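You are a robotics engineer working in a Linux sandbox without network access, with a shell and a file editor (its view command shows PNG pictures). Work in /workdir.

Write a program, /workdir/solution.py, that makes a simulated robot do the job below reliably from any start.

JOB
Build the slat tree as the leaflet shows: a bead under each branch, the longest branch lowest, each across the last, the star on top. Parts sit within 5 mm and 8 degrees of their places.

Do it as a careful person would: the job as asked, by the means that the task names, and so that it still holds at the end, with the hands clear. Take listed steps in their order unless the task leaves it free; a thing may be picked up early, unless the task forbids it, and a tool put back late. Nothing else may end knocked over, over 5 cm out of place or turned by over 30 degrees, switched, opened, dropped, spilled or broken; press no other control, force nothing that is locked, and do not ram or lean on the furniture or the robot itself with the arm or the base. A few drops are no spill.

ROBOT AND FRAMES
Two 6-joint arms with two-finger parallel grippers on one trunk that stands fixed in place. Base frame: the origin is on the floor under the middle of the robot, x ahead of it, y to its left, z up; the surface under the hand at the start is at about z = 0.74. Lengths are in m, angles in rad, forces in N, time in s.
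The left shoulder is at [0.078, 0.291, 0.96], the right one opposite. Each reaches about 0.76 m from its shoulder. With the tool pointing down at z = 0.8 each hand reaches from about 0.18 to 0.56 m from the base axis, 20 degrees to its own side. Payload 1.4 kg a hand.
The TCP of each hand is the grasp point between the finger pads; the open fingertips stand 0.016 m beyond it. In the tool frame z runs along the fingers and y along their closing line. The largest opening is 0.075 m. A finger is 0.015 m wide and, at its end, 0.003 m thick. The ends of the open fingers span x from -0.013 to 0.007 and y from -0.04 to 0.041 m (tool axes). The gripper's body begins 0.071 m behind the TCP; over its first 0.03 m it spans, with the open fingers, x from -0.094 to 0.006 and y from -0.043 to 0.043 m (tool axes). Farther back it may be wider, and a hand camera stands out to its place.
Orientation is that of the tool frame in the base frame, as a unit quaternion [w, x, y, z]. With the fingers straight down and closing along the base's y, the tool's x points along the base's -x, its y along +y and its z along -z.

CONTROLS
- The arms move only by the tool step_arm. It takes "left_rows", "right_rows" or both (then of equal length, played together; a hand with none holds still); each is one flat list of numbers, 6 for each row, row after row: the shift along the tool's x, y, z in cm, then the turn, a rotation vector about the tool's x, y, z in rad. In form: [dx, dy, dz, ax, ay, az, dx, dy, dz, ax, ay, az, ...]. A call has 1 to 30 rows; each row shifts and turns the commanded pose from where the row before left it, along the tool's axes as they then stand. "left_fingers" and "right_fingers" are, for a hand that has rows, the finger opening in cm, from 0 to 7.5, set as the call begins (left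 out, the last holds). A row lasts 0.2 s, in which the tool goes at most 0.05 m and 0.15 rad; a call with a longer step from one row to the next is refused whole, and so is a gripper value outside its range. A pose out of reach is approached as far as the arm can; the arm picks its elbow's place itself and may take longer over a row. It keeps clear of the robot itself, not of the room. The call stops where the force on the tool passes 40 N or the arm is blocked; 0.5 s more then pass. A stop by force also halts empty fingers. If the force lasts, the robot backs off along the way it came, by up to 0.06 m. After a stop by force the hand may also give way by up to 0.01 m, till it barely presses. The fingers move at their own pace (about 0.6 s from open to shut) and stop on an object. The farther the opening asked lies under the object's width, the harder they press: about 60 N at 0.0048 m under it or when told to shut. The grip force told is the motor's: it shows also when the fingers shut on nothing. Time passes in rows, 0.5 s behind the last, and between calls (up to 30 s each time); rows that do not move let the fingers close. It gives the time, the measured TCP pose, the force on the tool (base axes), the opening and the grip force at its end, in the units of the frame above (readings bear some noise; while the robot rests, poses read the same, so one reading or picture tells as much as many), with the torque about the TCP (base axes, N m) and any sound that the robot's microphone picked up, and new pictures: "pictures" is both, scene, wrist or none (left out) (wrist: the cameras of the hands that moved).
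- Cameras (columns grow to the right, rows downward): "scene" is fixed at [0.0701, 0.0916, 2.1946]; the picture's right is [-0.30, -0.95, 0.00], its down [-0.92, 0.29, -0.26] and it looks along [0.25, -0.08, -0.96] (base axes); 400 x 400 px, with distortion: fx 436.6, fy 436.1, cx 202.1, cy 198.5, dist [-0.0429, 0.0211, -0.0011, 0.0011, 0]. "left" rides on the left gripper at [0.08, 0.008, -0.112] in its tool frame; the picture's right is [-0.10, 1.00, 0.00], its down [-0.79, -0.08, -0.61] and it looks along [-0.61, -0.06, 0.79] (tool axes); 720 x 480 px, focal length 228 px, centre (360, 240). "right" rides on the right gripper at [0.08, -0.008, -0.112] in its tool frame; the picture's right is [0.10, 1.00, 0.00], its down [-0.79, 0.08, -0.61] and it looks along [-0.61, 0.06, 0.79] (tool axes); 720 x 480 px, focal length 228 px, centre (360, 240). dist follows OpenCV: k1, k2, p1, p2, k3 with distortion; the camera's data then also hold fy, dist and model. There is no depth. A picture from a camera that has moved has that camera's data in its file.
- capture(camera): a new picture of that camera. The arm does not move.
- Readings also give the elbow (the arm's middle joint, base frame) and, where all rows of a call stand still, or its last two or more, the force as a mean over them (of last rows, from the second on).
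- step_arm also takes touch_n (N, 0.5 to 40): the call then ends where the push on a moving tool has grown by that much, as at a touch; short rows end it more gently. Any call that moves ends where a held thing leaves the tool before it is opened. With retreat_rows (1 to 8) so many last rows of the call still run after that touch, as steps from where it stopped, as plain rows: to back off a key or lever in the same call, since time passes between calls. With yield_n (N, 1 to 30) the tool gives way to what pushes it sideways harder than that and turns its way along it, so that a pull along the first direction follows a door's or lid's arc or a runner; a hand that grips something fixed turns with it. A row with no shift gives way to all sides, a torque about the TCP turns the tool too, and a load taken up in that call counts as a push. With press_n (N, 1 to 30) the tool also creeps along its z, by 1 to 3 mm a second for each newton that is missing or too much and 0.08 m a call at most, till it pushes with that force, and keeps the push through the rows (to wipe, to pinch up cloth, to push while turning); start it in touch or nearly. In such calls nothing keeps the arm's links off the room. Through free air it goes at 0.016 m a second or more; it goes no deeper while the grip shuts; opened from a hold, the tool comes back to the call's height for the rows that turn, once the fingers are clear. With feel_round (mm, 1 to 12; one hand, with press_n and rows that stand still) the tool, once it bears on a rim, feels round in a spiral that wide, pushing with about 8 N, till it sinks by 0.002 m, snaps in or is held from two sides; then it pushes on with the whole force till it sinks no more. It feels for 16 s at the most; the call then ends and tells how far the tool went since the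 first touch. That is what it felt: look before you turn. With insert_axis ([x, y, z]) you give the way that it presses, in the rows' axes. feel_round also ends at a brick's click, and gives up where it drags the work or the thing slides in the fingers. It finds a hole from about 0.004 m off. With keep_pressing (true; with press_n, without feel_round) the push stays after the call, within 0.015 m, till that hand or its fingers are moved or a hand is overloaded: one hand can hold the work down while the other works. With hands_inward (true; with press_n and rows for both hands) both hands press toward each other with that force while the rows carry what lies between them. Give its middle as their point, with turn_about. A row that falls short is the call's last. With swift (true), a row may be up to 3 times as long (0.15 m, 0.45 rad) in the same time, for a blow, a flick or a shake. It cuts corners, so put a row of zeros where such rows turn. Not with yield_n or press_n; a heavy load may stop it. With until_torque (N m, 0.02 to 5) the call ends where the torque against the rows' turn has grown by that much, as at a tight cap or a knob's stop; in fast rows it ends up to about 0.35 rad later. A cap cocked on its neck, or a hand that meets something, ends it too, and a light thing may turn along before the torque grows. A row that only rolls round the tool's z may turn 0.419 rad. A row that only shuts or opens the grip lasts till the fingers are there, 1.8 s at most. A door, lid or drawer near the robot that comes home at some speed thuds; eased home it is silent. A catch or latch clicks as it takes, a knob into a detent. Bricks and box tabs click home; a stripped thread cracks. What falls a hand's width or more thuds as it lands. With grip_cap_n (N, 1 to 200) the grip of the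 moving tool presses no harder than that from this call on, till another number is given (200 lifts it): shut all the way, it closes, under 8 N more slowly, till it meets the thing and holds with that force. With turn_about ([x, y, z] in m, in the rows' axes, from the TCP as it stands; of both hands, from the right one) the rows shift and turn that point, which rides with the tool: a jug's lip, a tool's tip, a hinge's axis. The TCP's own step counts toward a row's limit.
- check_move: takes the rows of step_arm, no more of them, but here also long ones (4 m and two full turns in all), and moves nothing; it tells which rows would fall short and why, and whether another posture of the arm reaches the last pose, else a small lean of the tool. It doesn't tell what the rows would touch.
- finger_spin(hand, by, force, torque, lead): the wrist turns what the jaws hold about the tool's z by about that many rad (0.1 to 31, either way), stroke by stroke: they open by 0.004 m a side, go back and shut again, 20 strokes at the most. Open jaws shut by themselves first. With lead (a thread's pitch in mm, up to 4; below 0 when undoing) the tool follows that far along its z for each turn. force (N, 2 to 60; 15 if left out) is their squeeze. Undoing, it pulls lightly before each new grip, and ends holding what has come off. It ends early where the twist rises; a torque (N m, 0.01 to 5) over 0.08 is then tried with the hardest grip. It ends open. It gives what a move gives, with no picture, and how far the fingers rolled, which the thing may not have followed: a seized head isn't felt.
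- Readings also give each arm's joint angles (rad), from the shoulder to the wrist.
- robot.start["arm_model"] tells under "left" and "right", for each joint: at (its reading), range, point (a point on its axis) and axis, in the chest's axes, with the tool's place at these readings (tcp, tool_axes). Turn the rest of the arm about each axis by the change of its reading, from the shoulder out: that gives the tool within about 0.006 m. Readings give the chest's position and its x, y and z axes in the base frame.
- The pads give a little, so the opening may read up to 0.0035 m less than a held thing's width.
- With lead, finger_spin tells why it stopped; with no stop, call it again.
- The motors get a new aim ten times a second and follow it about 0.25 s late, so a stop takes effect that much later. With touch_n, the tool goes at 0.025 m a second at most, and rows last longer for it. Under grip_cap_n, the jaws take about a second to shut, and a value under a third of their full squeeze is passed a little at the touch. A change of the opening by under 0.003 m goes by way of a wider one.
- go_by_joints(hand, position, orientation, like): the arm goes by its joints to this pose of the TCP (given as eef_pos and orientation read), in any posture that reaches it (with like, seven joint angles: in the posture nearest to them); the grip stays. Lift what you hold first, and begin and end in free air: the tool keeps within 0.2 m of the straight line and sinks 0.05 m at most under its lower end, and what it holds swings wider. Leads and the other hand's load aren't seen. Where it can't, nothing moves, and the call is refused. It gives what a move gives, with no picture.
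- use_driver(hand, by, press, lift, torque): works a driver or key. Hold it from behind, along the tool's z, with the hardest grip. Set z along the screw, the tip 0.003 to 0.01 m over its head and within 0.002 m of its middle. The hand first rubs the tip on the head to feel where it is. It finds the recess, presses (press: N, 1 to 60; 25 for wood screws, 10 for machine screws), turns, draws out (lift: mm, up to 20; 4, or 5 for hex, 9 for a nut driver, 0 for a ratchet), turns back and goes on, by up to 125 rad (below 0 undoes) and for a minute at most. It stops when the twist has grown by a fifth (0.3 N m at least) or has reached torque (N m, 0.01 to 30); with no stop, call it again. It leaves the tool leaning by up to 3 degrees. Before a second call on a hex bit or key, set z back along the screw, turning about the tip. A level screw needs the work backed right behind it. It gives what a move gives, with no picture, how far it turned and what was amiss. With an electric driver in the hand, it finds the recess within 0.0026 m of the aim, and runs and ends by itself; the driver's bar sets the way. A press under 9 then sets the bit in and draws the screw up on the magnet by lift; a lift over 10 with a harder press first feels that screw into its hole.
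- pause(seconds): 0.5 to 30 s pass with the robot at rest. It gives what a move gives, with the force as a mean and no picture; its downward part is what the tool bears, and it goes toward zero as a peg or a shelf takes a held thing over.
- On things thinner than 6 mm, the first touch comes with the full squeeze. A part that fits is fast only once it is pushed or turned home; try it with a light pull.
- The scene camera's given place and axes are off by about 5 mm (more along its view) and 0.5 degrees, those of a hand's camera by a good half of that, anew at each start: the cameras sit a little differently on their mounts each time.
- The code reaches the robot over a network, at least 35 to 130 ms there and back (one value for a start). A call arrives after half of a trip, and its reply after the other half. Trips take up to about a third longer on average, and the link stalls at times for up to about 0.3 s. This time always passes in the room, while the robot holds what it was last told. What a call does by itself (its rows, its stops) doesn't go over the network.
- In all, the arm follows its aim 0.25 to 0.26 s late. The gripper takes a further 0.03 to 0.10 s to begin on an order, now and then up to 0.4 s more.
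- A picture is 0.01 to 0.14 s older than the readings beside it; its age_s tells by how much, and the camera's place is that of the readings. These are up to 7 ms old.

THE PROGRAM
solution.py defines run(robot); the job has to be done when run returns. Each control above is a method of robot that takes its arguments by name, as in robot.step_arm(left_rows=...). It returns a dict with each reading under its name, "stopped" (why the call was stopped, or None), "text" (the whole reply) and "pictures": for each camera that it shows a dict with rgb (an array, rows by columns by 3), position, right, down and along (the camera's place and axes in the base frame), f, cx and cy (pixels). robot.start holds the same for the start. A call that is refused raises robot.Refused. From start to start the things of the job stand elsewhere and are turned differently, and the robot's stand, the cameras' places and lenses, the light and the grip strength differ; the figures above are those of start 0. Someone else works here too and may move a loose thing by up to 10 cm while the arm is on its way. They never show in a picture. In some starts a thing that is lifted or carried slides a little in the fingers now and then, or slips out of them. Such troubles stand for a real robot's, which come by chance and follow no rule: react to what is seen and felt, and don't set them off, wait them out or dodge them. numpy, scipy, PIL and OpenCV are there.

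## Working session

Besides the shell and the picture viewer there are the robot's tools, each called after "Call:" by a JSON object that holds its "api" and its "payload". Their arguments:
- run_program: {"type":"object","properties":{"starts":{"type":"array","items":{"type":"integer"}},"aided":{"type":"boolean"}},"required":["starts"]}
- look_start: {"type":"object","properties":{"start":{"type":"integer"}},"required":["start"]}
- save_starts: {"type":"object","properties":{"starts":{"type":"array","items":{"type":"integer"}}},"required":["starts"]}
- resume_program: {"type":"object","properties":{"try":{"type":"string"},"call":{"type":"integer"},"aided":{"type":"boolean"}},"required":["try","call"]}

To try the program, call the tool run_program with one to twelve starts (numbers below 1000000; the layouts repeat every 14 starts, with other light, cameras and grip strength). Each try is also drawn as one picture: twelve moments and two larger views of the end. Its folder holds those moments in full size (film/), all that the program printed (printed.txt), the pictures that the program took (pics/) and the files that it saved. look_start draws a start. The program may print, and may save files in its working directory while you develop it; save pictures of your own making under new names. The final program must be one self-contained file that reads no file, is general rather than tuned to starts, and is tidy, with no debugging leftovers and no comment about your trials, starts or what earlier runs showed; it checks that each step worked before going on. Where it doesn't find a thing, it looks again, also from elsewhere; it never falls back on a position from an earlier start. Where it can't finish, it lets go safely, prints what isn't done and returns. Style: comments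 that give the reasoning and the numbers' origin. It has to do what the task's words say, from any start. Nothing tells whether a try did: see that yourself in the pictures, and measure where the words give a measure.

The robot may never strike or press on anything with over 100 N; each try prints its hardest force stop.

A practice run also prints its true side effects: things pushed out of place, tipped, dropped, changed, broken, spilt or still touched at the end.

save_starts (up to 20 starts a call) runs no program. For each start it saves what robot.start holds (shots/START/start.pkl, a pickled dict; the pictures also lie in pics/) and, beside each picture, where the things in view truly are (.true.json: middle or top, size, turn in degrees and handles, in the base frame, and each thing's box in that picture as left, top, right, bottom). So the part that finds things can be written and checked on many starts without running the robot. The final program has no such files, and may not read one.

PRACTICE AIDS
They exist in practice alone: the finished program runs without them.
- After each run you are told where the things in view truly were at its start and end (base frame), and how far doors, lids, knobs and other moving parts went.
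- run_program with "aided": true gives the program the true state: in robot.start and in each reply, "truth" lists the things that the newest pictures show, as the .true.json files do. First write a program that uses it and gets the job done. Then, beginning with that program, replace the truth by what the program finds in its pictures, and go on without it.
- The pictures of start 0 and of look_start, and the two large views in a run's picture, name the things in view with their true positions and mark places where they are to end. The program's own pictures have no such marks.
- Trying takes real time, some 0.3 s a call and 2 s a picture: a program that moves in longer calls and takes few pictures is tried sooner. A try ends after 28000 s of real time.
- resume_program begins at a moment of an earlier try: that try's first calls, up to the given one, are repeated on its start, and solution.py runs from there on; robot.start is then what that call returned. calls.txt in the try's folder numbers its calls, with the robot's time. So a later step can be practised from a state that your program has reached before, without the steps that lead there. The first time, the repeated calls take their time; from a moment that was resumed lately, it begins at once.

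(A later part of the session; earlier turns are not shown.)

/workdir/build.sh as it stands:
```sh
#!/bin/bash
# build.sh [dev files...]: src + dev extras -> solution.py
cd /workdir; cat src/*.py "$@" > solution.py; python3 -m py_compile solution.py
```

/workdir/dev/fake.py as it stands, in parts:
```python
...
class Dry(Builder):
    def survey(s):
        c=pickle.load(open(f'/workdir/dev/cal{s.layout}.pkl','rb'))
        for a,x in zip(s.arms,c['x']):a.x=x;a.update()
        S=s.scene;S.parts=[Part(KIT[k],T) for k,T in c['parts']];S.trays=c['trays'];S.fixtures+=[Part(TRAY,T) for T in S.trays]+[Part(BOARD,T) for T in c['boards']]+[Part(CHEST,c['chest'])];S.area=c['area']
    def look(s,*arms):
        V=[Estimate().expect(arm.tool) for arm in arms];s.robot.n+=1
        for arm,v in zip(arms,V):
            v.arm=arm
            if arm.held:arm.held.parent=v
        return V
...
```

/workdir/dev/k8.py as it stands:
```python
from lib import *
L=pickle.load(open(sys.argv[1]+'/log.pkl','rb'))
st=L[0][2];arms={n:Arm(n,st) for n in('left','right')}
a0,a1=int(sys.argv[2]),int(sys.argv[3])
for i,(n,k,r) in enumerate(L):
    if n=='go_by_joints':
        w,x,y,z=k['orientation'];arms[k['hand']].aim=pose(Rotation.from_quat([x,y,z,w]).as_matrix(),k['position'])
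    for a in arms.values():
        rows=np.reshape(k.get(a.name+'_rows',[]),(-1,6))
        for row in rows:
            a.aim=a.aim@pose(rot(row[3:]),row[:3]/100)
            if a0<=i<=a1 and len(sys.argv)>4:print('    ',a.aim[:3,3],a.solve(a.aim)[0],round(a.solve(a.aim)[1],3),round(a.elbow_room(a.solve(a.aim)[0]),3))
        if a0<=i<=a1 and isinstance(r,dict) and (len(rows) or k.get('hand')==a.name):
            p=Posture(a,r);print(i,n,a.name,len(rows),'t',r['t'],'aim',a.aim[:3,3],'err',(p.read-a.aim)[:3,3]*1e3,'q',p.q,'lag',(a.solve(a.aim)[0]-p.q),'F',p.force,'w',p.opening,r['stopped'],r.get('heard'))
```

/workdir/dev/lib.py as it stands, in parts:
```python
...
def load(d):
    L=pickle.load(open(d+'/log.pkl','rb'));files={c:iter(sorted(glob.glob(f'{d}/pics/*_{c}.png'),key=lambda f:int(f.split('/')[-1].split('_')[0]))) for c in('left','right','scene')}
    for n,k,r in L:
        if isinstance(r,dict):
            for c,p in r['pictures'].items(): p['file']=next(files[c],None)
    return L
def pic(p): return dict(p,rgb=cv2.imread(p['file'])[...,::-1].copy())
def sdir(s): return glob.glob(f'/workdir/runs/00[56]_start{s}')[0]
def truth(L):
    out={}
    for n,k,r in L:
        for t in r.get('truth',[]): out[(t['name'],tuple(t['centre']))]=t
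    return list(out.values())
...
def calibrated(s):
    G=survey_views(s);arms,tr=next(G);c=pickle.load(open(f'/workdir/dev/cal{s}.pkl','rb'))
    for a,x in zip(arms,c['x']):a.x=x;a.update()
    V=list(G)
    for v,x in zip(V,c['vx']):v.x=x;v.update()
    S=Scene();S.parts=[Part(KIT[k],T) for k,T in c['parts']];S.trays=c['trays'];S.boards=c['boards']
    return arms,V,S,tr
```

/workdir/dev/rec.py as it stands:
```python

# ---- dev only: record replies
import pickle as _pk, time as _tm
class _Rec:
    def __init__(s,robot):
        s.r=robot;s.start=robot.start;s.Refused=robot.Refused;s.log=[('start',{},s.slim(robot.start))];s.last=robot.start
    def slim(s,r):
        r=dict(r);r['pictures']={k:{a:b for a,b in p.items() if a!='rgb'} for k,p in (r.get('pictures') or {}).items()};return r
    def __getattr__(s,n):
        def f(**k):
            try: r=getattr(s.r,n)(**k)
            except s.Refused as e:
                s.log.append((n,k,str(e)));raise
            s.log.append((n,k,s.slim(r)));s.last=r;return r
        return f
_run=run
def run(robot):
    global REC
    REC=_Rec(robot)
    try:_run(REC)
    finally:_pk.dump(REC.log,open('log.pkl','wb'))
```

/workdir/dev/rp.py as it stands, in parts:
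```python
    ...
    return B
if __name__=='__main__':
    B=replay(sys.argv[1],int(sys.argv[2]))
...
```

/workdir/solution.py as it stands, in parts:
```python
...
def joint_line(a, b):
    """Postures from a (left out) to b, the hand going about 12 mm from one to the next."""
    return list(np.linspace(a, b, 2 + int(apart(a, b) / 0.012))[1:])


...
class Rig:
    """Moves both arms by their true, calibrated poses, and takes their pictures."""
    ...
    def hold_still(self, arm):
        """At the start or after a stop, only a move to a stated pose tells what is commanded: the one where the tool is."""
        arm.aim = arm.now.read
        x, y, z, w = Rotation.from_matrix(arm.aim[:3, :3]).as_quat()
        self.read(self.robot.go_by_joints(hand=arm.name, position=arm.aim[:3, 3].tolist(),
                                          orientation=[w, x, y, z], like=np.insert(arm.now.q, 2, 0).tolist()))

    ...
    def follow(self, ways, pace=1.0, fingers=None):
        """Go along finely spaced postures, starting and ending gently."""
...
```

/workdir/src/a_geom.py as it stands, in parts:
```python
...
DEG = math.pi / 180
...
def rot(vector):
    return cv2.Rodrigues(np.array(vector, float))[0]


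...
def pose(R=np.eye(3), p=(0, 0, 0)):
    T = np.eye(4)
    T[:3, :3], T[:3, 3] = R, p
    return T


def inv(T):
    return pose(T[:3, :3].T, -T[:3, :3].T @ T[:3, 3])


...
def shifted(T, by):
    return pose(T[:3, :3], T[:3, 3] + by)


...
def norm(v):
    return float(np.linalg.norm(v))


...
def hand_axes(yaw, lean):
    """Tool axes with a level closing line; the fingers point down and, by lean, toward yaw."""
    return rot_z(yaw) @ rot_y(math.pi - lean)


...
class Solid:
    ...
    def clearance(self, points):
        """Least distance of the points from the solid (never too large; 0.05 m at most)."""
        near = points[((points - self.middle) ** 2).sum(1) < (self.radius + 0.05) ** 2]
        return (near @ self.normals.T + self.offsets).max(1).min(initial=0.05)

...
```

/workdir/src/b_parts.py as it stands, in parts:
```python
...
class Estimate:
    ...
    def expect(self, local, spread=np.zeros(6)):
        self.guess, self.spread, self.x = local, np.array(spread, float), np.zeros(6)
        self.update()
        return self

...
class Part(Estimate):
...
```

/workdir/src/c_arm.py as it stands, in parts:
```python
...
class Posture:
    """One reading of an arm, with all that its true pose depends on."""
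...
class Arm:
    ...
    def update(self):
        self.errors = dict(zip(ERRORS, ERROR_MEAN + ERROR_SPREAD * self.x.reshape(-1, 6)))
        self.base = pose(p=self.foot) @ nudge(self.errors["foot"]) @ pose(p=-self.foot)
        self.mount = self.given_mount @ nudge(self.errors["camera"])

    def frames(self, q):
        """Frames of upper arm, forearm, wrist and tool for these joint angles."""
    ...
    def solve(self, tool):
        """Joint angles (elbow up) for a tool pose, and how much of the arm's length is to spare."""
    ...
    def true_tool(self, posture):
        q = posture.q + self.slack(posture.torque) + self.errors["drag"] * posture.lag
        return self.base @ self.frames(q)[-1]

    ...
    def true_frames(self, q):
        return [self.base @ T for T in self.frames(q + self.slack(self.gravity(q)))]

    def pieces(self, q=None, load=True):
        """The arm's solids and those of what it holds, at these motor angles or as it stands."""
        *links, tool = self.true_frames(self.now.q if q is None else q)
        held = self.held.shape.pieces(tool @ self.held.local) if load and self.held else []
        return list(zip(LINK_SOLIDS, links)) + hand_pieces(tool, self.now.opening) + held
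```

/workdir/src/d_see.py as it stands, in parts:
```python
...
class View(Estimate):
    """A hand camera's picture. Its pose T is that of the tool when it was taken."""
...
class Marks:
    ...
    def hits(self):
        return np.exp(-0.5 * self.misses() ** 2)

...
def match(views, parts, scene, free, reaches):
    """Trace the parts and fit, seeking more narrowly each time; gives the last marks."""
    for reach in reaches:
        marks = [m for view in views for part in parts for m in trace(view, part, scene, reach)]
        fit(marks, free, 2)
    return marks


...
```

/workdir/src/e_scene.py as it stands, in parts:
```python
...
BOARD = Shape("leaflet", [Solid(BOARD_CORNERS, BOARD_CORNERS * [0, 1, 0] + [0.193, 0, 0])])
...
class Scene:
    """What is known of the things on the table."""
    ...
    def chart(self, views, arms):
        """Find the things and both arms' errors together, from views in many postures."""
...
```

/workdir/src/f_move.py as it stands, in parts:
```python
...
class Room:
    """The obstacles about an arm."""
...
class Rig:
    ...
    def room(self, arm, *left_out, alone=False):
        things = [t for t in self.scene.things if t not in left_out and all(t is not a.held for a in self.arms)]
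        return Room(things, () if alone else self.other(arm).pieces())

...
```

```bash
cd /workdir; ls runs/013_start15/film runs/011_start15/film; cd dev; python3 k8.py ../runs/011_start16 260 266; tail -22 ../runs/011_start16/log.txt | head -12
```

```text
runs/011_start15/film:
00_0s.png
01_6s.png
02_12s.png
03_20s.png
04_25s.png
05_31s.png
06_42s.png
07_66s.png
08_71s.png
09_78s.png
10_86s.png
11_86s.png

runs/013_start15/film:
00_42s.png
01_42s.png
02_48s.png
03_48s.png
04_54s.png
05_54s.png
06_59s.png
07_59s.png
08_65s.png
09_65s.png
10_68s.png
11_68s.png
260 step_arm right 9 t 542.5 aim [ 0.392 -0.073  0.926] err [ 2.046  2.126 -0.724] q [0.767 0.109 2.103 0.233 2.124 0.579] lag [ 0.002 -0.007  0.003  0.012  0.008  0.007] F [ 4.3  1.7 -1.9] w 0.039 None None
261 step_arm left 1 t 543.2 aim [0.34  0.065 1.129] err [ 3.487 -2.324  4.999] q [ 0.55  -0.143  1.568  0.85   1.16  -0.304] lag [ 0.005 -0.016  0.028 -0.005  0.013  0.003] F [ 1.1 -0.3  0.1] w 0.0747 None None
261 step_arm right 1 t 543.2 aim [ 0.392 -0.073  0.926] err [ 1.846  1.926 -0.924] q [0.767 0.108 2.105 0.231 2.124 0.577] lag [ 0.002 -0.006  0.001  0.014  0.008  0.01 ] F [ 4.1  2.5 -2. ] w 0.039 None None
262 step_arm left 15 t 555.9 aim [0.313 0.421 0.982] err [ 3.209 -1.316  3.297] q [-0.449 -0.066  1.857  1.068  1.443 -0.423] lag [-0.004 -0.     0.012 -0.001  0.005 -0.015] F [3.1 1.2 2.2] w 0.0747 None None
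263 step_arm right 13 t 559.3 aim [0.27  0.122 0.877] err [3.418 0.198 2.23 ] q [1.092 0.543 1.567 0.541 1.605 0.24 ] lag [ 0.006  0.007 -0.007  0.013 -0.004 -0.011] F [-3.3 -6.  -1.1] w 0.039 None None
264 step_arm right 13 t 562.0 aim [0.177 0.218 0.787] err [15.199 -8.911 12.284] q [ 1.151  0.937  1.297  0.457  0.952 -0.281] lag [ 0.012  0.063 -0.04  -0.013 -0.103 -0.089] F [ 0.5 -1.4  2.6] w 0.039 None None
265 go_by_joints right 0 t 562.8 aim [0.192 0.209 0.8  ] err [0.4 0.5 0.4] q [ 1.151  0.937  1.295  0.457  0.952 -0.282] lag [ 0.    -0.     0.002  0.    -0.     0.001] F [2.1 4.8 0. ] w 0.039 None None
266 step_arm right 5 t 573.0 aim [0.177 0.218 0.787] err [14.499 -7.411 11.684] q [ 1.152  0.941  1.295  0.45   0.946 -0.283] lag [ 0.011  0.059 -0.039 -0.006 -0.098 -0.087] F [-3.7 -8.4  1.8] w 0.039 None None
[246 51s] in hand 1 [-1.5  -0.59 -0.17] [ 0.38  0.82 -0.41]
[246 52s] mount bead 0.2578
[251 52s] tree stand 0.72/44 d[-13.6   7.2  -0.1] tilt 0.1/0 yaw 90.6/-90 z0.758 | trunk 0.88/230 d[-13.7   7.6  -0.7] tilt 0.8/1 yaw 0.7/-90 z0.867 | bead 0.93/43 d[-13.6   7.4  -0.1] tilt 2.1/0 yaw 105.9/67 z1.014
[251 52s] off 0.02 [ 0.94 -1.96  1.09] [0.15 1.32 0.3 ] [-2.3 -3.6 -1.3]
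[253 52s] tree stand 0.72/43 d[-13.7   6.8  -0.1] tilt 0.0/0 yaw 90.6/-90 z0.758 | trunk 0.89/245 d[-13.8   7.2  -0.7] tilt 0.7/1 yaw 0.5/-90 z0.867 | bead 0.91/43 d[-13.2   7.   -0. ] tilt 0.4/1 yaw 105.5/67 z0.998
[253 52s] off 0.007 [ 1.9  -0.08 -1.83] [-0.07 -0.3  -0.02] [5.1 3.3 2.5]
[255 52s] tree stand 0.72/44 d[-13.2   6.7   0.1] tilt 0.0/0 yaw 90.6/-90 z0.758 | trunk 0.88/246 d[-13.3   7.   -0.3] tilt 0.7/1 yaw 0.6/-90 z0.867 | bead 0.93/42 d[-13.    7.4   0.2] tilt 0.8/1 yaw 105.4/67 z1.0
[255 52s] off 0.007 [ 0.63 -0.4   0.03] [ 0.36 -0.01 -0.19] [-0.8 -0.4 -4.1]
[257 52s] tree stand 0.73/44 d[-14.1   6.4  -0.1] tilt 0.1/0 yaw 90.6/-90 z0.758 | trunk 0.87/232 d[-13.7   7.1  -0.7] tilt 1.0/1 yaw 0.6/-90 z0.867 | bead 0.93/42 d[-13.2   7.5  -1.2] tilt 0.5/1 yaw 105.5/67 z0.981
[257 52s] off -0.012 [ 1.68  0.16 -0.96] [ 0.41 -1.4  -0.08] [-0.3 -0.5  3.4]
[258 52s] down 0.04 [ 1.19 -0.58 -1.34] [-4.1 -4.5 -0.4]
[261 53s] tree stand 0.50/235 d[-15.3   7.4   0.7] tilt 0.0/0 yaw 90.6/-90 z0.758 | trunk 0.57/224 d[-13.9   7.4  -0.4] tilt 1.0/1 yaw 0.6/-90 z0.867 | bead 0.84/52 d[-14.2   7.7  -0.2] tilt 1.0/0 yaw 105.6/67 z0.84
```

View /workdir/runs/011_start15/film.png

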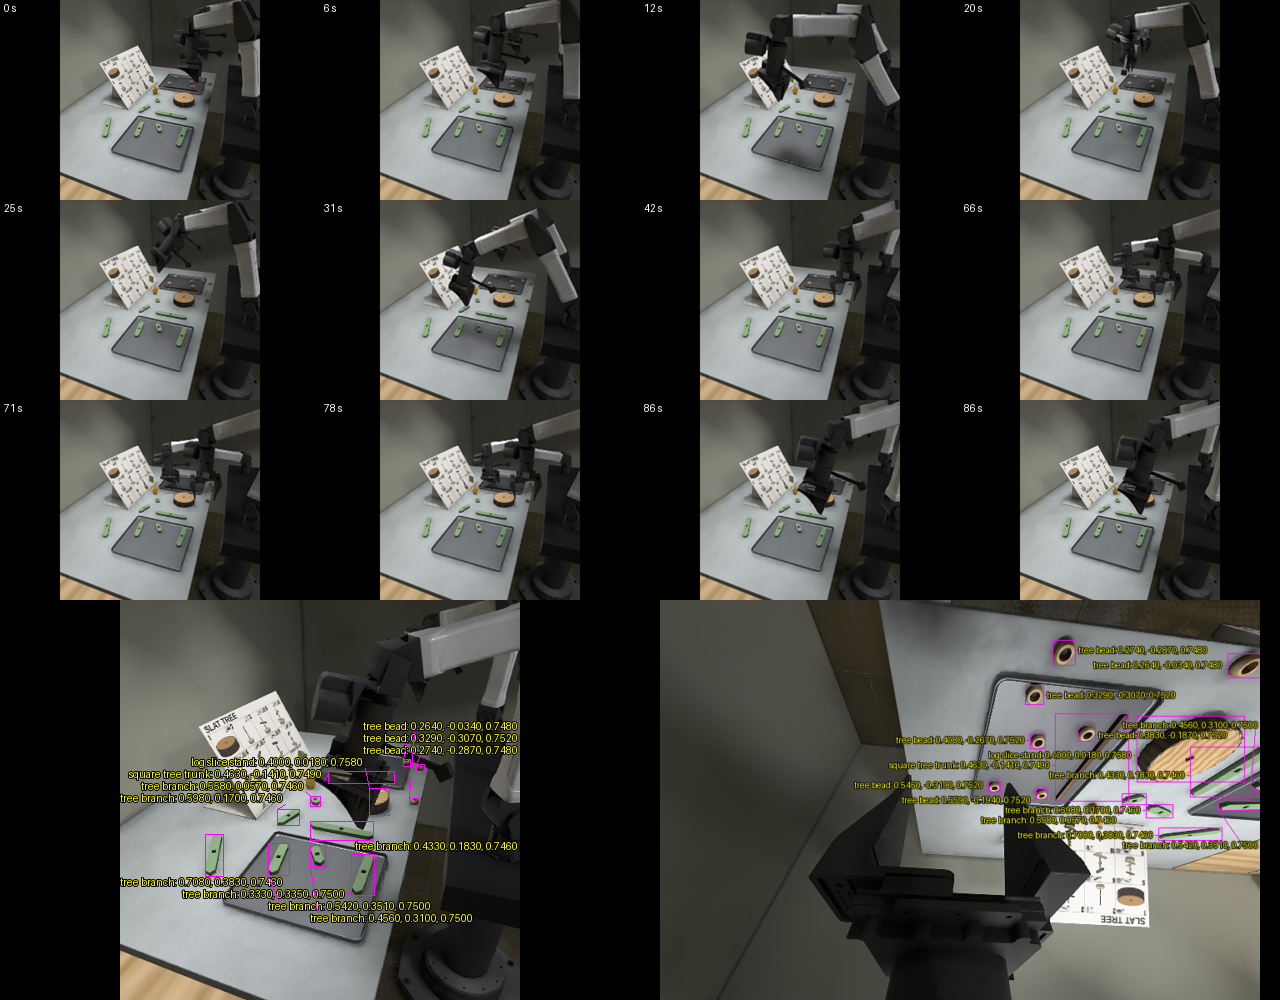

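```bash
cd /workdir; cat > dev/c1.py <<'E'

def run(robot):
    np.set_printoptions(precision=3,suppress=True,linewidth=190)
    rig=Rig(robot)
    for arm in rig.arms:rig.hold_still(arm)
    def go(q):
        with suppress(Mishap):rig.follow({a:joint_line(a.now.q,np.array(q)) for a in rig.arms})
    for q1,q2 in ((.5,1.2),(.7,1.0),(.8,.9),(.9,.8),(1,.7),(1.1,.6),(1.2,.5),(1.3,.4),(.7,.6),(.4,.6),(.2,1.9),(0,2.2)):
        go([-.1,q1,q2,1.2,1.57,0]);go([-.1,q1,q2,1.52,1.57,0]);print(q1,q2,*[a.now.q[1:4] for a in rig.arms]);go([-.1,q1,q2,1.2,1.57,0])
    for q1,q2,q4 in((.3,2.2,1.57),(.3,2.2,2.9),(.3,2.6,2.9),(.3,2.6,1.57)):
        go([0,q1,q2,-1.,q4,0]);go([0,q1,q2,-1.52,q4,0]);print(q1,q2,q4,*[a.now.q[1:4] for a in rig.arms])
E
./build.sh dev/c1.py; sed -i 's/^ *LOG(.*$//; s/^ *SHOW(.*$//' solution.py; python3 -m py_compile solution.py
```

```text
(no output)
```

Call:
{"api": "resume_program", "payload": {"try": "011_start15", "call": 24, "aided": true}}

```text
start 15: the program ran to its end; ended at 151 s after 60 calls; force stops 3, the hardest at 40 N; side effects: none; picture: runs/014_start15/film.png
truly, at the start (base frame, m): log slice stand middle [0.4, 0.018, 0.758], turned -128.0 degrees; square tree trunk middle [0.463, -0.141, 0.749], turned -90.0 degrees; tree bead middle [0.274, -0.287, 0.748], turned -49.0 degrees; tree branch middle [0.433, 0.183, 0.746], turned -179.0 degrees; tree bead middle [0.329, -0.307, 0.752], turned -122.0 degrees; tree branch middle [0.708, 0.383, 0.746], turned -63.0 degrees; tree bead middle [0.545, -0.319, 0.752], turned -92.0 degrees; tree branch middle [0.333, 0.335, 0.75], turned -90.0 degrees; tree bead middle [0.264, -0.034, 0.748], turned -53.0 degrees; tree branch middle [0.542, 0.351, 0.75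], turned -80.0 degrees; tree bead middle [0.559, -0.194, 0.752], turned -110.0 degrees; tree branch middle [0.598, 0.17, 0.746], turned 71.0 degrees; tree bead middle [0.383, -0.187, 0.752], turned 39.0 degrees; tree branch middle [0.456, 0.31, 0.75], turned 123.0 degrees; tree bead middle [0.408, -0.267, 0.752], turned 58.0 degrees; tree branch middle [0.558, 0.057, 0.746], turned -56.0 degrees
truly, at the end (base frame, m): log slice stand middle [0.4, 0.018, 0.758], turned -128.0 degrees; tree bead middle [0.274, -0.287, 0.748], turned -49.0 degrees; tree branch middle [0.433, 0.183, 0.746], turned -179.0 degrees; tree branch middle [0.708, 0.383, 0.746], turned -63.0 degrees; tree branch middle [0.333, 0.335, 0.75], turned -90.0 degrees; tree bead middle [0.264, -0.034, 0.748], turned -53.0 degrees; tree branch middle [0.542, 0.351, 0.75], turned -80.0 degrees; tree branch middle [0.598, 0.17, 0.746], turned 71.0 degrees; tree branch middle [0.456, 0.31, 0.75], turned 123.0 degrees; tree branch middle [0.558, 0.057, 0.746], turned -56.0 degrees; tree top star middle [0.605, -0.024, 0.771], turned -141.0 degrees; tree bead tray middle [0.463, -0.236, 0.747], turned -90.0 degrees; tree branch tray middle [0.445, 0.385, 0.747], turned -90.0 degrees; slat tree leaflet middle [0.769, -0.008, 0.873], turned -93.0 degrees
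0.5 1.2 [0.503 1.193 1.526] [0.504 1.207 1.493]
0.7 1.0 [0.704 1.008 1.514] [0.705 1.002 1.474]
0.8 0.9 [0.802 0.896 1.506] [0.803 0.908 1.458]
0.9 0.8 [0.905 0.802 1.493] [0.904 0.806 1.442]
1 0.7 [0.999 0.705 1.477] [1.003 0.714 1.416]
1.1 0.6 [1.113 0.573 1.456] [1.108 0.606 1.382]
1.2 0.5 [1.188 0.521 1.433] [1.201 0.512 1.339]
1.3 0.4 [1.318 0.373 1.372] [1.287 0.47  1.282]
0.7 0.6 [0.699 0.607 1.484] [0.697 0.594 1.421]
0.4 0.6 [0.401 0.598 1.509] [0.393 0.616 1.472]
0.2 1.9 [0.199 1.901 1.517] [0.202 1.898 1.517]
0 2.2 [-0.003  2.202  1.519] [-0.001  2.202  1.52 ]
0.3 2.2 1.57 [ 0.3    2.202 -1.514] [ 0.304  2.198 -1.518]
0.3 2.2 2.9 [ 0.302  2.197 -1.527] [ 0.302  2.198 -1.532]
0.3 2.6 2.9 [ 0.298  2.598 -1.512] [ 0.305  2.599 -1.519]
0.3 2.6 1.57 [ 0.301  2.601 -1.511] [ 0.3    2.595 -1.518]
```

```bash
cd /workdir/dev; cat v3.py; cat > g3.py <<'E'
from lib import *
out=[]
for s in range(14):
    L=load(sdir(s));st=L[0][2];arms=[Arm(n,st) for n in('left','right')];c=pickle.load(open(f'cal{s}.pkl','rb'));tr=truth(L)
    C=np.array([t['centre'] for t in tr]);d=[]
    for k,T in c['parts']:
        e=T[:3,3]-C;d.append(e[np.linalg.norm(e,axis=1).argmin()])
    g=np.median(d,0)
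    for a,x in zip(arms,c['x']):
        a.x=x;a.update();e0=(a.tool-a.now.read)[:3,3]-g
        es=[]
        for p in([.3,.3,1.],[.35,.25,.9],[.4,.2,.85],[.4,.3,.8]):
            T=pose(hand_axes(0,0),np.array(p)*[1,a.side,1]);es.append((a.true_frames(a.solve(T)[0])[-1]-T)[:3,3]-g)
        out.append(np.r_[e0,np.ravel(es)]*1e3);print(s,a.name[0],(g*1e3).round(1),(a.errors['zero']/DEG).round(1),out[-1].round(1))
print(np.mean(out,0),np.std(out,0))
E
python3 g3.py
```

```text
from lib import *
LOG=lambda *a:0
KN={'tree bead':'bead','tree branch':'branch','log slice stand':'stand','square tree trunk':'trunk','tree top star':'star'}
for s in map(int,sys.argv[1:]):
    G=survey_views(s);arms,tr=next(G);V=list(G);t=time.time();S=Scene();S.chart(V,arms);t=time.time()-t
    A=[];B=[];dy=[]
    for p in S.parts:
        c=[q for q in tr if KN.get(q['name'])==p.shape.kind and (p.shape.kind!='branch' or abs(q['size'][0]-p.shape.length)<.005)]
        if not c: print('  no truth',p.shape.name,p.T[:3,3],yaw_of(p.T)/DEG);continue
        q=min(c,key=lambda q:norm(q['centre']-p.T[:3,3]));A.append(p.T[:3,3]);B.append(q['centre'])
        if p.shape.kind in('branch','stand','star'):dy.append((p.shape.kind[:4],round(wrap(yaw_of(p.T)-q['yaw']*DEG,p.shape.period)/DEG,1)))
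    A=np.array(A);B=np.array(B);a=A-A.mean(0);b=B-B.mean(0);z=((b[:,0]+1j*b[:,1])*(a[:,0]-1j*a[:,1])).sum()/(a[:,:2]**2).sum()
    e=a@rot_z(np.angle(z)).T-b
    M=[m for v in V for p in S.parts for m in trace(v,p,S.parts,2)]
    X=np.array([v.x*v.spread for v in V])
    print(s,f'{t:.0f}s n',len(S.parts),'shift',(A-B).mean(0)*1e3,'chest',S.fixtures[-1].T[0,3].round(3),len(S.fixtures),'rot %.2f scale %.4f'%(np.angle(z)/DEG,abs(z)),'max',abs(e).max(0)*1e3,'agree %.2f'%min(agreement(M,p)[0] for p in S.parts),'twist',X[:,:3].std(0)/DEG,X[:,3:].std(0)*1e3,[d for d in dy if d[0]!='bran' or abs(d[1])>1.5],'xmax',[round(float(abs(a.x).max()),1) for a in arms])
    pickle.dump(dict(x=[a.x for a in arms],parts=[(KIT.index(p.shape),p.T) for p in S.parts],trays=S.trays,chest=S.fixtures[-1].T,area=S.area,boards=[f.T for f in S.fixtures if f.shape is BOARD],vx=[v.x for v in V]),open(f'cal{s}.pkl','wb'))
0 l [-6.6 -0.8  0. ] [0.2 0.3 0.1 0.8 1.  2.2] [ 0.1  1.8 -0.8 -1.2 -0.  -0.2 -0.5  0.4  0.1  0.1  0.9  0.1 -0.3 -0.9  0.5]
0 r [-6.6 -0.8  0. ] [ 0.1  0.4  0.1  1.3  0.4 -1.4] [ 1.3  4.  -1.1  0.7  0.8 -0.4  1.  -0.3 -0.   1.5 -1.3  0.   1.4  1.3  0.6]
1 l [-13.6  -0.1   0. ] [0.2 0.1 0.1 1.9 0.5 0.7] [ 0.8  3.1  0.2  0.1 -0.1  0.3  0.3  1.2  0.7  0.8  2.3  0.8  0.5 -0.9  1.2]
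1 r [-13.6  -0.1   0. ] [ 0.2  0.4  0.1  3.1  0.  -2.3] [ 2.  -8.  -1.5  0.3 -0.5 -0.1  0.2 -3.   0.1  0.6 -4.8 -0.1  0.4 -0.5  0.7]
2 l [-11.4   4.6  -0. ] [ 0.2  0.8  0.1  2.3  1.8 -0.4] [-0.5  6.7 -1.3 -4.2  1.3  0.  -3.5  2.8  0.4 -2.6  4.1  0.6 -3.9  0.3  1.2]
2 r [-11.4   4.6  -0. ] [ 0.1  0.4  0.1  2.3 -1.9  0.8] [ 6.7  6.1 -1.4  1.7  1.1  0.5  0.9 -0.8  0.9  0.7 -2.3  1.1  2.1  1.3  1.2]
3 l [ 1.1 -0.9 -0.1] [ 0.2  0.3 -0.5  0.5  0.8  3.8] [-0.8 -0.2  0.7 -0.8 -0.2  0.7 -0.1 -0.5  0.5  0.1 -0.5 -0.   0.1 -1.   0.1]
3 r [ 1.1 -0.9 -0.1] [ 0.2  0.4 -0.5 -0.6  0.6  0.7] [-0.3 -1.1  0.6 -0.1 -0.1  0.8  0.7  0.4  0.9  0.9  0.7  0.7  1.4  0.3  1. ]
4 l [-6.7  0.5 -0.1] [-0.   0.5 -0.2  1.5  0.3  0.7] [-0.6  1.   0.2 -1.  -0.7  0.4 -0.6  0.3  0.3 -0.3  1.3 -0.1 -0.6 -1.   0.2]
4 r [-6.7  0.5 -0.1] [-0.  -0.1  0.3  0.8 -0.6 -1.5] [ 2.1  3.3 -0.9  0.7  0.4 -0.2  0.5 -0.8  0.3  0.7 -1.9  0.4  1.   0.3  0.9]
5 l [-0.4  2.2 -0. ] [-0.3  0.4  0.3  4.3 -0.1 -1.1] [ 2.1  9.3 -0.3 -0.8 -0.3 -0.4 -0.3  2.3  0.3  0.6  4.7  0.7 -0.4 -1.5  0.5]
5 r [-0.4  2.2 -0. ] [-0.   0.3  0.  -5.3 -0.8  1.7] [-1.1 -8.8 -0.8  0.5  2.  -1.2  0.8  4.  -1.1  0.7  5.4 -1.2  2.3  0.2 -0.2]
6 l [-10.9  -0.2   0. ] [-0.2  0.1 -0.5  1.4 -0.6  2.5] [-0.7  1.6 -0.3 -1.3 -1.2 -0.2 -0.2 -0.5  0.   0.3  0.2  0.1  0.9 -1.4 -0. ]
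6 r [-10.9  -0.2   0. ] [-0.2  0.2 -0.7  4.7 -0.8  0.2] [ 1.6 -9.6  0.2 -0.7  0.5  1.   0.2 -2.3  1.   0.7 -4.5  0.7  0.9  0.3  0.7]
7 l [ 0.3  4.4 -0. ] [-0.3  0.3  0.2 -0.5  0.4 -0.4] [-2.  -1.  -0.3 -2.7 -1.1 -0.4 -1.9 -0.7  0.  -1.1 -0.1  0.2 -1.8 -0.7  0.7]
7 r [ 0.3  4.4 -0. ] [-0.4 -0.   0.3 -0.6 -2.3  1.7] [ 2.7  1.6 -1.4  0.4  1.8 -0.4  0.1  0.9  0.2  0.1 -0.1  0.4  1.5  0.7  0.8]
8 l [ 2.3 -0.8  0.1] [ 0.5  0.4 -0.1 -2.1  1.5  0.7] [ 0.8 -1.9 -0.   0.7  1.1  0.1  1.1 -0.6  0.2  1.1 -1.8  0.2  1.3 -0.3  0.5]
8 r [ 2.3 -0.8  0.1] [ 0.4  0.4 -0.1 -0.   1.9  0.7] [-2.2  0.2 -0.9 -0.6 -0.6 -0.4  0.3 -0.3 -0.3  0.8 -0.1 -0.4  0.4  0.6  0.1]
9 l [-4.9  0.4  0. ] [ 0.2  0.3 -0.6 -0.   0.1 -1.5] [ 0.2 -0.6 -0.3  0.2 -0.1 -0.   1.1 -0.4 -0.1  1.3 -0.4 -0.5  2.1 -0.5 -0.3]
9 r [-4.9  0.4  0. ] [ 0.1  0.9 -0.1  2.   0.1 -0.2] [ 0.4 -5.5 -1.3 -1.2 -0.2  0.6 -0.8 -1.5  0.6 -0.5 -2.8  0.3 -0.6  0.6  0.7]
10 l [-19.1   3.5   0. ] [ 0.1 -0.1 -0.1  4.4  1.7 -0.5] [ 3.9  8.3 -1.  -0.8 -0.9  0.2  0.4  1.7  0.4  1.5  3.6  0.4  0.2 -1.7  0.9]
10 r [-19.1   3.5   0. ] [ 0.1  0.3 -0.1  4.2 -0.1 -0.6] [  2.  -10.2  -0.9  -0.2  -0.6  -0.    0.4  -3.1   0.2   0.9  -5.1   0.2   1.    0.2   0.4]
11 l [-9.4 -0.   0. ] [-0.1  0.3 -0.   3.6 -0.6 -4.4] [ 5.7 10.7 -3.1  1.5 -1.5 -0.3  2.   1.4 -0.1  2.5  3.7 -0.2  2.6 -0.8  0.4]
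11 r [-9.4 -0.   0. ] [-0.   0.4 -0.1  0.2  1.  -0.3] [ 0.  -0.3 -0.8 -1.4 -0.1 -0.1 -0.3 -0.3  0.1  0.4 -0.6  0.2 -0.   0.4  0.6]
12 l [ 0.8 -1.6 -0.1] [-0.6  0.6 -0.3 -2.1 -2.7  0.6] [-2.1 -4.9 -0.3  1.1 -1.6 -0.3  1.1 -1.9 -0.   0.9 -1.6 -0.   2.4 -0.   0. ]
12 r [ 0.8 -1.6 -0.1] [-0.7  0.3  0.   0.7 -1.8  2.4] [-1.3  0.3 -1.5 -1.6  3.6 -0.7 -1.   1.7 -0.3 -0.4 -0.  -0.2 -0.1  1.5  0.4]
13 l [11.2 -0.4  0.1] [-0.1  0.5 -0.1 -3.4 -0.9 -2.1] [-0.5 -2.1  0.5  0.3  0.9  0.1  0.2 -1.   0.5 -0.  -2.   0.6  1.3  0.6  0.6]
13 r [11.2 -0.4  0.1] [-0.1  0.8 -0.6 -2.5 -0.5 -0.2] [-1.5 -4.5 -0.7 -0.8  0.5 -0.2 -0.1  1.8 -0.1 -0.   2.5 -0.3  1.2  0.1  0. ]
[ 0.67  -0.02  -0.661 -0.404  0.145 -0.031  0.086  0.041  0.208  0.437 -0.024  0.168  0.619 -0.086  0.514] [2.166 5.416 0.788 1.223 1.13  0.476 1.033 1.656 0.422 0.924 2.722 0.467 1.338 0.845 0.409]
```

```bash
cd /workdir
cat > dev/c2.py <<'E'

def run(robot):
    rig=Rig(robot);rig.scene.chart=lambda *a:0;rig.survey()
    def go(q):
        try:rig.follow({a:joint_line(a.now.q,np.array(q)) for a in rig.arms})
        except Mishap as m:print(q,m)
        rig.look(*rig.arms)
    for q0,e,lean,q4,q5 in((.15,.4,.1,1.57,0),(-.1,.22,.5,2.2,.5)):
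        for q2 in (1.1,.9,.75,.65,.58,.52,.46,.4):
            q1=math.pi/2-e-(q2-.24)/2;go([q0,q1,q2,math.pi-lean-q1-q2-.15,q4,q5])
E
./build.sh dev/c2.py dev/dbg.py dev/rec.py; cd dev; python3 - <<'E'
from lib import *
arms,V,S,tr=calibrated(5);a=arms[0];room=Room(S.parts+[Part(BOARD,T) for T in S.boards])
for q0,e,lean,q4,q5 in((.15,.4,.1,1.57,0),(-.1,.22,.5,2.2,.5)):
    for q2 in (1.1,.4):
        q1=math.pi/2-e-(q2-.24)/2;q=np.array([q0,q1,q2,math.pi-lean-q1-q2-.15,q4,q5]);print(q,[(a.frames(q)[-1][:3,3],room.clearance(a.pieces(q),.05)) for a in arms])
E
```

```text
[0.15  0.741 1.1   1.051 1.57  0.   ] [(array([0.522, 0.23 , 0.904]), 0.05), (array([ 0.522, -0.23 ,  0.904]), 0.05)]
[0.15  1.091 0.4   1.401 1.57  0.   ] [(array([0.565, 0.223, 0.918]), 0.05), (array([ 0.565, -0.224,  0.918]), 0.05)]
[-0.1    0.921  1.1    0.471  2.2    0.5  ] [(array([0.629, 0.438, 0.868]), 0.05), (array([ 0.629, -0.438,  0.868]), 0.05)]
[-0.1    1.271  0.4    0.821  2.2    0.5  ] [(array([0.674, 0.443, 0.874]), 0.05), (array([ 0.674, -0.443,  0.874]), 0.05)]
```

Call:
{"api": "run_program", "payload": {"starts": [19], "aided": true}}

```text
start 19: the program ran to its end; ended at 89 s after 64 calls; force stops 4, the hardest at 40 N; side effects: none; picture: runs/015_start19/film.png
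truly, at the start (base frame, m): log slice stand middle [0.41, 0.001, 0.758], turned -7.0 degrees; square tree trunk middle [0.494, -0.148, 0.749], turned -90.0 degrees; tree bead middle [0.685, 0.133, 0.748], turned -42.0 degrees; tree branch middle [0.488, 0.354, 0.75], turned -93.0 degrees; tree bead middle [0.686, -0.335, 0.748], turned 131.0 degrees; tree branch middle [0.748, 0.389, 0.746], turned -67.0 degrees; tree bead middle [0.418, -0.319, 0.752], turned 104.0 degrees; tree branch middle [0.395, 0.366, 0.75], turned -146.0 degrees; tree bead middle [0.69, -0.009, 0.748], turned -66.0 degrees; tree branch middle [0.608, 0.361, 0.75], turned -78.0 degrees; tree bead middle [0.627, -0.24, 0.752], turned 131.0 degrees; tree branch middle [0.619, 0.07, 0.746], turned -173.0 degrees; tree bead middle [0.559, -0.29, 0.752], turned -29.0 degrees; tree branch middle [0.424, 0.56, 0.746], turned 126.0 degrees; tree bead middle [0.606, 0.004, 0.748], turned 51.0 degrees; tree branch middle [0.338, 0.155, 0.746], turned 66.0 degrees
truly, at the end (base frame, m): log slice stand middle [0.41, 0.001, 0.758], turned -7.0 degrees; square tree trunk middle [0.494, -0.148, 0.749], turned -90.0 degrees; tree bead middle [0.685, 0.133, 0.748], turned -42.0 degrees; tree branch middle [0.488, 0.354, 0.75], turned -93.0 degrees; tree bead middle [0.686, -0.335, 0.748], turned 131.0 degrees; tree branch middle [0.748, 0.389, 0.746], turned -67.0 degrees; tree bead middle [0.418, -0.319, 0.752], turned 104.0 degrees; tree branch middle [0.395, 0.366, 0.75], turned -146.0 degrees; tree bead middle [0.69, -0.009, 0.748], turned -66.0 degrees; tree branch middle [0.608, 0.361, 0.75], turned -78.0 degrees; tree bead middle [0.627, -0.24, 0.752], turned 131.0 degrees; tree branch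 middle [0.619, 0.07, 0.746], turned -173.0 degrees; tree bead middle [0.559, -0.29, 0.752], turned -29.0 degrees; tree branch middle [0.424, 0.56, 0.746], turned 126.0 degrees; tree bead middle [0.606, 0.004, 0.748], turned 51.0 degrees; tree branch middle [0.338, 0.155, 0.746], turned 66.0 degrees
[0.15, 1.0607963267948965, 0.46, 1.3707963267948966, 1.57, 0] an arm fell short of its way
[0.15, 1.0907963267948966, 0.4, 1.4007963267948966, 1.57, 0] stopped in row 3 (left hand): the force on the tool passed its limit at 40 N (the readings are from after the stop); the commanded pose is now the measured one
[-0.1, 1.2407963267948965, 0.46, 0.7907963267948966, 2.2, 0.5] stopped in row 2 (left hand): the force on the tool passed its limit at 40 N (the readings are from after the stop); the commanded pose is now the measured one
[-0.1, 1.2707963267948965, 0.4, 0.8207963267948966, 2.2, 0.5] stopped in row 3 (left hand): the force on the tool passed its limit at 40 N (the readings are from after the stop); the commanded pose is now the measured one
```

```bash
cd /workdir/dev; cat > g4.py <<'E'
from lib import *
import lib;lib.LOG=lambda *a:0
def all_views(d,upto=10**9):
    L=load('/workdir/runs/'+d);st=L[0][2];arms=[Arm(n,st) for n in('left','right')];V=[]
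    yield arms,L
    for i,(n,k,r) in enumerate(L[:upto]):
        if isinstance(r,str):continue
        for a in arms:
            if n=='go_by_joints' and k['hand']==a.name:a.aim=a.now.read
            for row in np.reshape(k.get(a.name+'_rows',[]),(-1,6)): a.aim=a.aim@pose(rot(row[3:]),row[:3]/100)
            a.now=Posture(a,r)
            if k:a.now.lag=a.solve(a.aim)[0]-a.now.q
        for a,o in zip(arms,arms[::-1]):
            if a.name in r['pictures']:v=View(a,pic(r['pictures'][a.name]),o);v.i=i;yield v
if __name__=='__main__':
    G=all_views('015_start19');arms,L=next(G);V=list(islice(G,24));S=Scene();S.chart(V,arms)
    tr=truth(L);C=np.array([t['centre'] for t in tr]);d=[]
    for p in S.parts:
        e=p.T[:3,3]-C;d.append(e[np.linalg.norm(e,axis=1).argmin()])
    g=np.median(d,0);print(g);out=[]
    for v in V+list(G):
        a=v.arm;T0=a.true_tool(v.posture);best=None
        for dx in np.arange(-.03,.031,.01) if v.i>24 else [0]:
            v.expect(inv(T0)@shifted(T0,[dx,0,dx/3]),np.repeat([.02,.01],3));M=match([v],S.parts,S.things,[v],(6,4,2,2));sc=sum(m.hits().sum() for m in M)
            if not best or sc>best[0]:best=sc,v.T
        T=shifted(best[1],-g);q,sp=a.solve(T);out.append((a.side,v.posture.q,v.posture.lag,v.posture.torque,T))
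        print(a.name[0],v.i,int(best[0]),'q',v.posture.q[1:4],'spare %.1f true %.1f'%(a.solve(v.posture.read)[1]*1e3,sp*1e3),'dq',q-v.posture.q,'err',((best[1]-T0)[:3,3]*1e3).round(1),'F',v.posture.force)
    pickle.dump(out,open('g4.pkl','wb'))
E
python3 g4.py | sort -s -k1,1
```

```text
[-0.     0.002  0.   ]
l 0 516 q [0.217 1.62  1.297] spare 118.1 true 108.0 dq [-0.027  0.06  -0.063  0.077  0.002 -0.045] err [ 0.1  0.  -0.1] F [-0.3 -0.6  0.5]
l 4 610 q [0.16  1.658 1.336] spare 124.4 true 114.6 dq [-0.022  0.062 -0.059  0.07   0.002 -0.037] err [-0.2 -0.5 -0.6] F [ 5.5 -3.4  1.7]
l 6 725 q [0.179 1.582 1.205] spare 111.8 true 101.1 dq [-0.009  0.067 -0.068  0.08  -0.009 -0.025] err [ 0.3 -0.5 -0.1] F [-0.3 -0.7  0.1]
l 8 485 q [0.105 1.761 1.287] spare 142.1 true 133.4 dq [ 0.018  0.064 -0.05   0.064 -0.02   0.003] err [ 0.7 -0.2 -0.5] F [5.6 2.3 1. ]
l 10 737 q [0.566 1.018 1.294] spare 38.5 true 28.2 dq [ 0.006  0.083 -0.113  0.113 -0.013 -0.003] err [-1.   0.3  0.3] F [-9.  -4.1 -4.4]
l 12 665 q [0.662 0.974 1.442] spare 34.4 true 21.0 dq [-0.007  0.104 -0.162  0.132 -0.008 -0.017] err [-0.3  0.7 -0.4] F [-10.8   1.1  -5.1]
l 14 448 q [0.373 1.373 1.081] spare 80.5 true 67.8 dq [-0.013  0.076 -0.095  0.108  0.001 -0.025] err [-0.   0.4  0.3] F [ 4.1  0.4 -0.1]
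l 16 477 q [0.315 1.491 0.676] spare 97.7 true 86.4 dq [-0.023  0.068 -0.077  0.091 -0.016 -0.036] err [0.7 1.3 0.1] F [ 3.4 -0.1  0.2]
l 18 622 q [0.361 1.858 0.412] spare 159.8 true 145.2 dq [-0.017  0.063 -0.08   0.103 -0.008 -0.033] err [-0.6 -0.9  0.6] F [-6.2  1.5 -0.5]
l 20 610 q [0.537 1.462 0.798] spare 93.3 true 78.9 dq [ 0.002  0.074 -0.101  0.111 -0.011 -0.014] err [-0.1 -1.  -0.1] F [-8.3 -1.  -0.9]
l 22 526 q [0.188 1.89  0.897] spare 165.9 true 154.2 dq [ 0.016  0.067 -0.063  0.085 -0.021 -0.001] err [0.1 0.2 0.2] F [ 1.2  0.6 -0.9]
l 24 489 q [-0.187  2.124  1.221] spare 212.4 true 203.9 dq [-0.029  0.067 -0.041  0.046 -0.003 -0.04 ] err [0.1 0.6 0.3] F [ 4.  -1.3  0. ]
l 26 812 q [0.741 1.096 1.044] spare 46.5 true 32.0 dq [-0.006  0.092 -0.147  0.139 -0.007 -0.024] err [-1.4 -0.8 -0.2] F [-3.  -0.5  1.4]
l 28 788 q [0.83  0.92  1.142] spare 29.5 true 15.9 dq [-0.006  0.108 -0.182  0.157 -0.006 -0.024] err [-2.3 -0.8 -0.3] F [-12.1   0.6  -1.6]
l 30 757 q [0.91  0.756 1.226] spare 17.1 true 5.1 dq [-0.007  0.134 -0.234  0.184 -0.006 -0.023] err [-4.  -0.1 -1.4] F [ 2.4 -0.3  1.3]
l 32 758 q [0.964 0.649 1.281] spare 10.7 true 1.0 dq [-0.006  0.156 -0.281  0.207 -0.007 -0.023] err [-6.2 -0.5 -2. ] F [-5.6  0.3 -0.9]
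l 34 750 q [0.994 0.591 1.308] spare 7.9 true 0.2 dq [-0.009  0.165 -0.299  0.217 -0.005 -0.023] err [-7.8  1.7 -2.7] F [-12.2   1.8  -2.1]
l 36 632 q [1.041 0.515 1.298] spare 4.9 true 1.8 dq [-0.007  0.073 -0.106  0.111 -0.006 -0.025] err [-11.9   1.3  -5.2] F [-2.8  0.5 -3. ]
l 40 575 q [1.056 0.505 1.257] spare 4.5 true 1.2 dq [-0.008  0.082 -0.126  0.13  -0.007 -0.022] err [-12.1   1.9  -4.1] F [ 3.8 -0.5 -0.8]
l 44 592 q [1.073 0.511 1.249] spare 4.7 true 1.0 dq [-0.008  0.091 -0.148  0.144 -0.008 -0.022] err [-13.    1.6  -4.6] F [-5.7  1.5 -1. ]
l 46 274 q [0.923 1.101 0.468] spare 47.0 true 28.3 dq [ 0.004  0.11  -0.196  0.192 -0.014 -0.005] err [-0.7 -1.6  0.3] F [10.8 -0.2  0. ]
l 48 193 q [1.02  0.896 0.576] spare 27.5 true 11.4 dq [ 0.003  0.13  -0.236  0.204 -0.012 -0.009] err [-1.9 -1.6  0.2] F [-13.3  -0.3  -0.4]
l 50 199 q [1.097 0.744 0.651] spare 16.3 true 5.8 dq [ 0.004  0.115 -0.205  0.177 -0.011 -0.012] err [-5.4 -2.3 -0.4] F [-10.3  -0.3   0.6]
l 52 200 q [1.158 0.623 0.713] spare 9.4 true 2.0 dq [ 0.003  0.117 -0.207  0.18  -0.009 -0.008] err [-9.4 -2.1 -1.4] F [-9.4 -0.8  0. ]
l 54 198 q [1.196 0.542 0.756] spare 5.9 true 3.2 dq [ 0.002  0.054 -0.079  0.114 -0.012 -0.009] err [-14.   -2.4  -2.5] F [-13.6  -1.1  -0.3]
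l 56 207 q [1.223 0.526 0.778] spare 5.3 true 0.3 dq [ 0.001  0.124 -0.223  0.2   -0.011 -0.009] err [-14.   -1.2  -1.9] F [-3.  -0.2 -2.3]
l 60 208 q [1.263 0.522 0.799] spare 5.1 true 23.0 dq [-0.009 -0.132  0.318 -0.16  -0.035 -0.056] err [-21.7   1.9  -5.3] F [10.9  0.4 -1.1]
l 64 333 q [1.252 0.543 0.787] spare 5.9 true -0.3 dq [ 0.     0.159 -0.303  0.247 -0.014 -0.006] err [-14.   -1.3  -1.2] F [-9.8 -0.7 -0.1]
r 0 438 q [0.094 1.778 1.276] spare 145.1 true 157.6 dq [-0.044 -0.074  0.068 -0.094 -0.022 -0.011] err [ 0.3 -0.2  0. ] F [ 0.7 -0.5 -0.5]
r 4 559 q [0.166 1.653 1.336] spare 123.5 true 138.9 dq [ 0.031 -0.082  0.09  -0.104  0.006  0.064] err [-0.2 -0.2 -0. ] F [-4.5 -2.9 -1.3]
r 6 680 q [0.185 1.577 1.21 ] spare 111.0 true 126.6 dq [ 0.013 -0.09   0.095 -0.102 -0.002  0.04 ] err [0.2 1.  0.3] F [-6.2 -0.5 -2.5]
r 8 461 q [0.111 1.758 1.285] spare 141.5 true 154.9 dq [-0.034 -0.077  0.074 -0.098 -0.018 -0.004] err [ 1.  -0.2 -0.5] F [ 4.9 -1.3  1. ]
r 10 639 q [0.578 0.996 1.321] spare 36.4 true 51.3 dq [-0.026 -0.103  0.143 -0.133 -0.019  0.01 ] err [-0.6 -1.1  0.5] F [-7.3  1.9 -2.8]
r 12 343 q [0.666 0.97  1.478] spare 33.9 true 53.3 dq [ 0.001 -0.122  0.188 -0.164 -0.004  0.036] err [-1.4 -0.6 -0.8] F [ 1.1 -1.2  1.3]
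r 14 419 q [0.368 1.373 1.084] spare 80.5 true 97.9 dq [ 0.014 -0.093  0.12  -0.125  0.013  0.044] err [ 0.1 -0.4 -0.3] F [8.7 0.1 2.6]
r 16 369 q [0.312 1.495 0.673] spare 98.3 true 114.0 dq [ 0.02  -0.08   0.1   -0.105  0.01   0.037] err [ 0.7 -0.8 -0.1] F [-2.1 -1.9 -3.4]
r 18 779 q [0.355 1.867 0.405] spare 161.5 true 180.6 dq [ 0.02  -0.078  0.1   -0.111  0.012  0.036] err [-1.   0.6  0.4] F [-0.3  1.   2.2]
r 20 510 q [0.529 1.48  0.786] spare 96.0 true 115.2 dq [-0.004 -0.091  0.123 -0.127 -0.01   0.021] err [-0.3  1.2  0.3] F [-7.8  0.7 -1.5]
r 22 212 q [0.183 1.902 0.89 ] spare 168.0 true 183.1 dq [-0.025 -0.08   0.078 -0.101 -0.023  0.   ] err [0.8 0.6 1.1] F [ 5.  -1.1  0. ]
r 24 312 q [-0.192  2.129  1.22 ] spare 213.5 true 227.6 dq [ 0.027 -0.088  0.066 -0.078  0.002  0.063] err [ 0.4  0.2 -0.8] F [4.8 0.3 1.3]
r 26 651 q [0.739 1.105 1.041] spare 47.5 true 68.8 dq [ 0.007 -0.113  0.18  -0.162 -0.003  0.029] err [-1.5  1.1 -0.1] F [-10.6  -0.4  -1.4]
r 28 570 q [0.832 0.916 1.142] spare 29.2 true 51.3 dq [ 0.005 -0.133  0.224 -0.185 -0.001  0.035] err [-2.3 -0.3 -0.8] F [-11.3  -2.1  -2.8]
r 30 554 q [0.923 0.736 1.237] spare 15.8 true 39.2 dq [ 0.003 -0.163  0.289 -0.219 -0.002  0.033] err [-3.7 -1.7 -1.6] F [-12.3  -2.9  -3.1]
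r 32 538 q [0.975 0.627 1.29 ] spare 9.6 true 35.3 dq [ 0.005 -0.197  0.357 -0.255 -0.001  0.034] err [-5.9 -0.7 -2.3] F [-1.8 -0.1  1.9]
r 34 546 q [1.011 0.556 1.326] spare 6.4 true 34.8 dq [ 0.005 -0.228  0.423 -0.289 -0.001  0.033] err [-8.2 -1.2 -3.5] F [-3.  -1.3  1.2]
r 36 560 q [1.052 0.488 1.37 ] spare 4.0 true 35.7 dq [ 0.006 -0.264  0.5   -0.329  0.     0.035] err [-11.5  -1.4  -5. ] F [7.8 1.1 1.3]
r 40 592 q [1.083 0.438 1.404] spare 2.5 true 38.3 dq [ 0.004 -0.302  0.578 -0.366 -0.001  0.034] err [-15.6  -2.5  -7.1] F [-4.3 -1.7 -1.9]
r 44 561 q [1.071 0.447 1.388] spare 2.8 true 38.0 dq [ 0.004 -0.297  0.566 -0.357 -0.002  0.032] err [-15.6  -3.   -6.9] F [-6.5 -0.8 -1. ]
r 46 112 q [0.922 1.112 0.467] spare 48.3 true 86.4 dq [-0.003 -0.141  0.302 -0.24  -0.014  0.027] err [-17.5   4.2 -14.6] F [ 0.1 -0.2 -3.5]
r 48 0 q [1.026 0.884 0.588] spare 26.5 true 78.3 dq [-0.014 -0.24   0.472 -0.333 -0.023  0.014] err [-30.   0. -10.] F [-0.2 -0.1  1.2]
r 50 0 q [1.1   0.735 0.657] spare 15.7 true 67.4 dq [-0.013 -0.272  0.539 -0.367 -0.023  0.014] err [-30.   0. -10.] F [-8.   0.2  0.7]
r 52 0 q [1.149 0.64  0.701] spare 10.3 true 62.0 dq [-0.013 -0.297  0.59  -0.394 -0.023  0.015] err [-30.   0. -10.] F [-0.3 -0.1  2.4]
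r 54 0 q [1.183 0.573 0.736] spare 7.1 true 58.8 dq [-0.013 -0.317  0.631 -0.415 -0.023  0.015] err [-30.   0. -10.] F [-1.6  0.2  1.2]
r 56 0 q [1.206 0.532 0.762] spare 5.5 true 57.2 dq [-0.014 -0.33   0.659 -0.429 -0.024  0.015] err [-30.   0. -10.] F [ 4.6 -0.4  1.2]
r 60 0 q [1.236 0.491 0.794] spare 4.1 true 55.7 dq [-0.013 -0.342  0.687 -0.444 -0.021  0.015] err [-30.  -0. -10.] F [ 5.8 -0.1  0.2]
r 64 0 q [1.25  0.452 0.813] spare 2.9 true 54.4 dq [-0.013 -0.356  0.715 -0.459 -0.021  0.015] err [-30.   0. -10.] F [ 2.6 -0.4  0.2]
```

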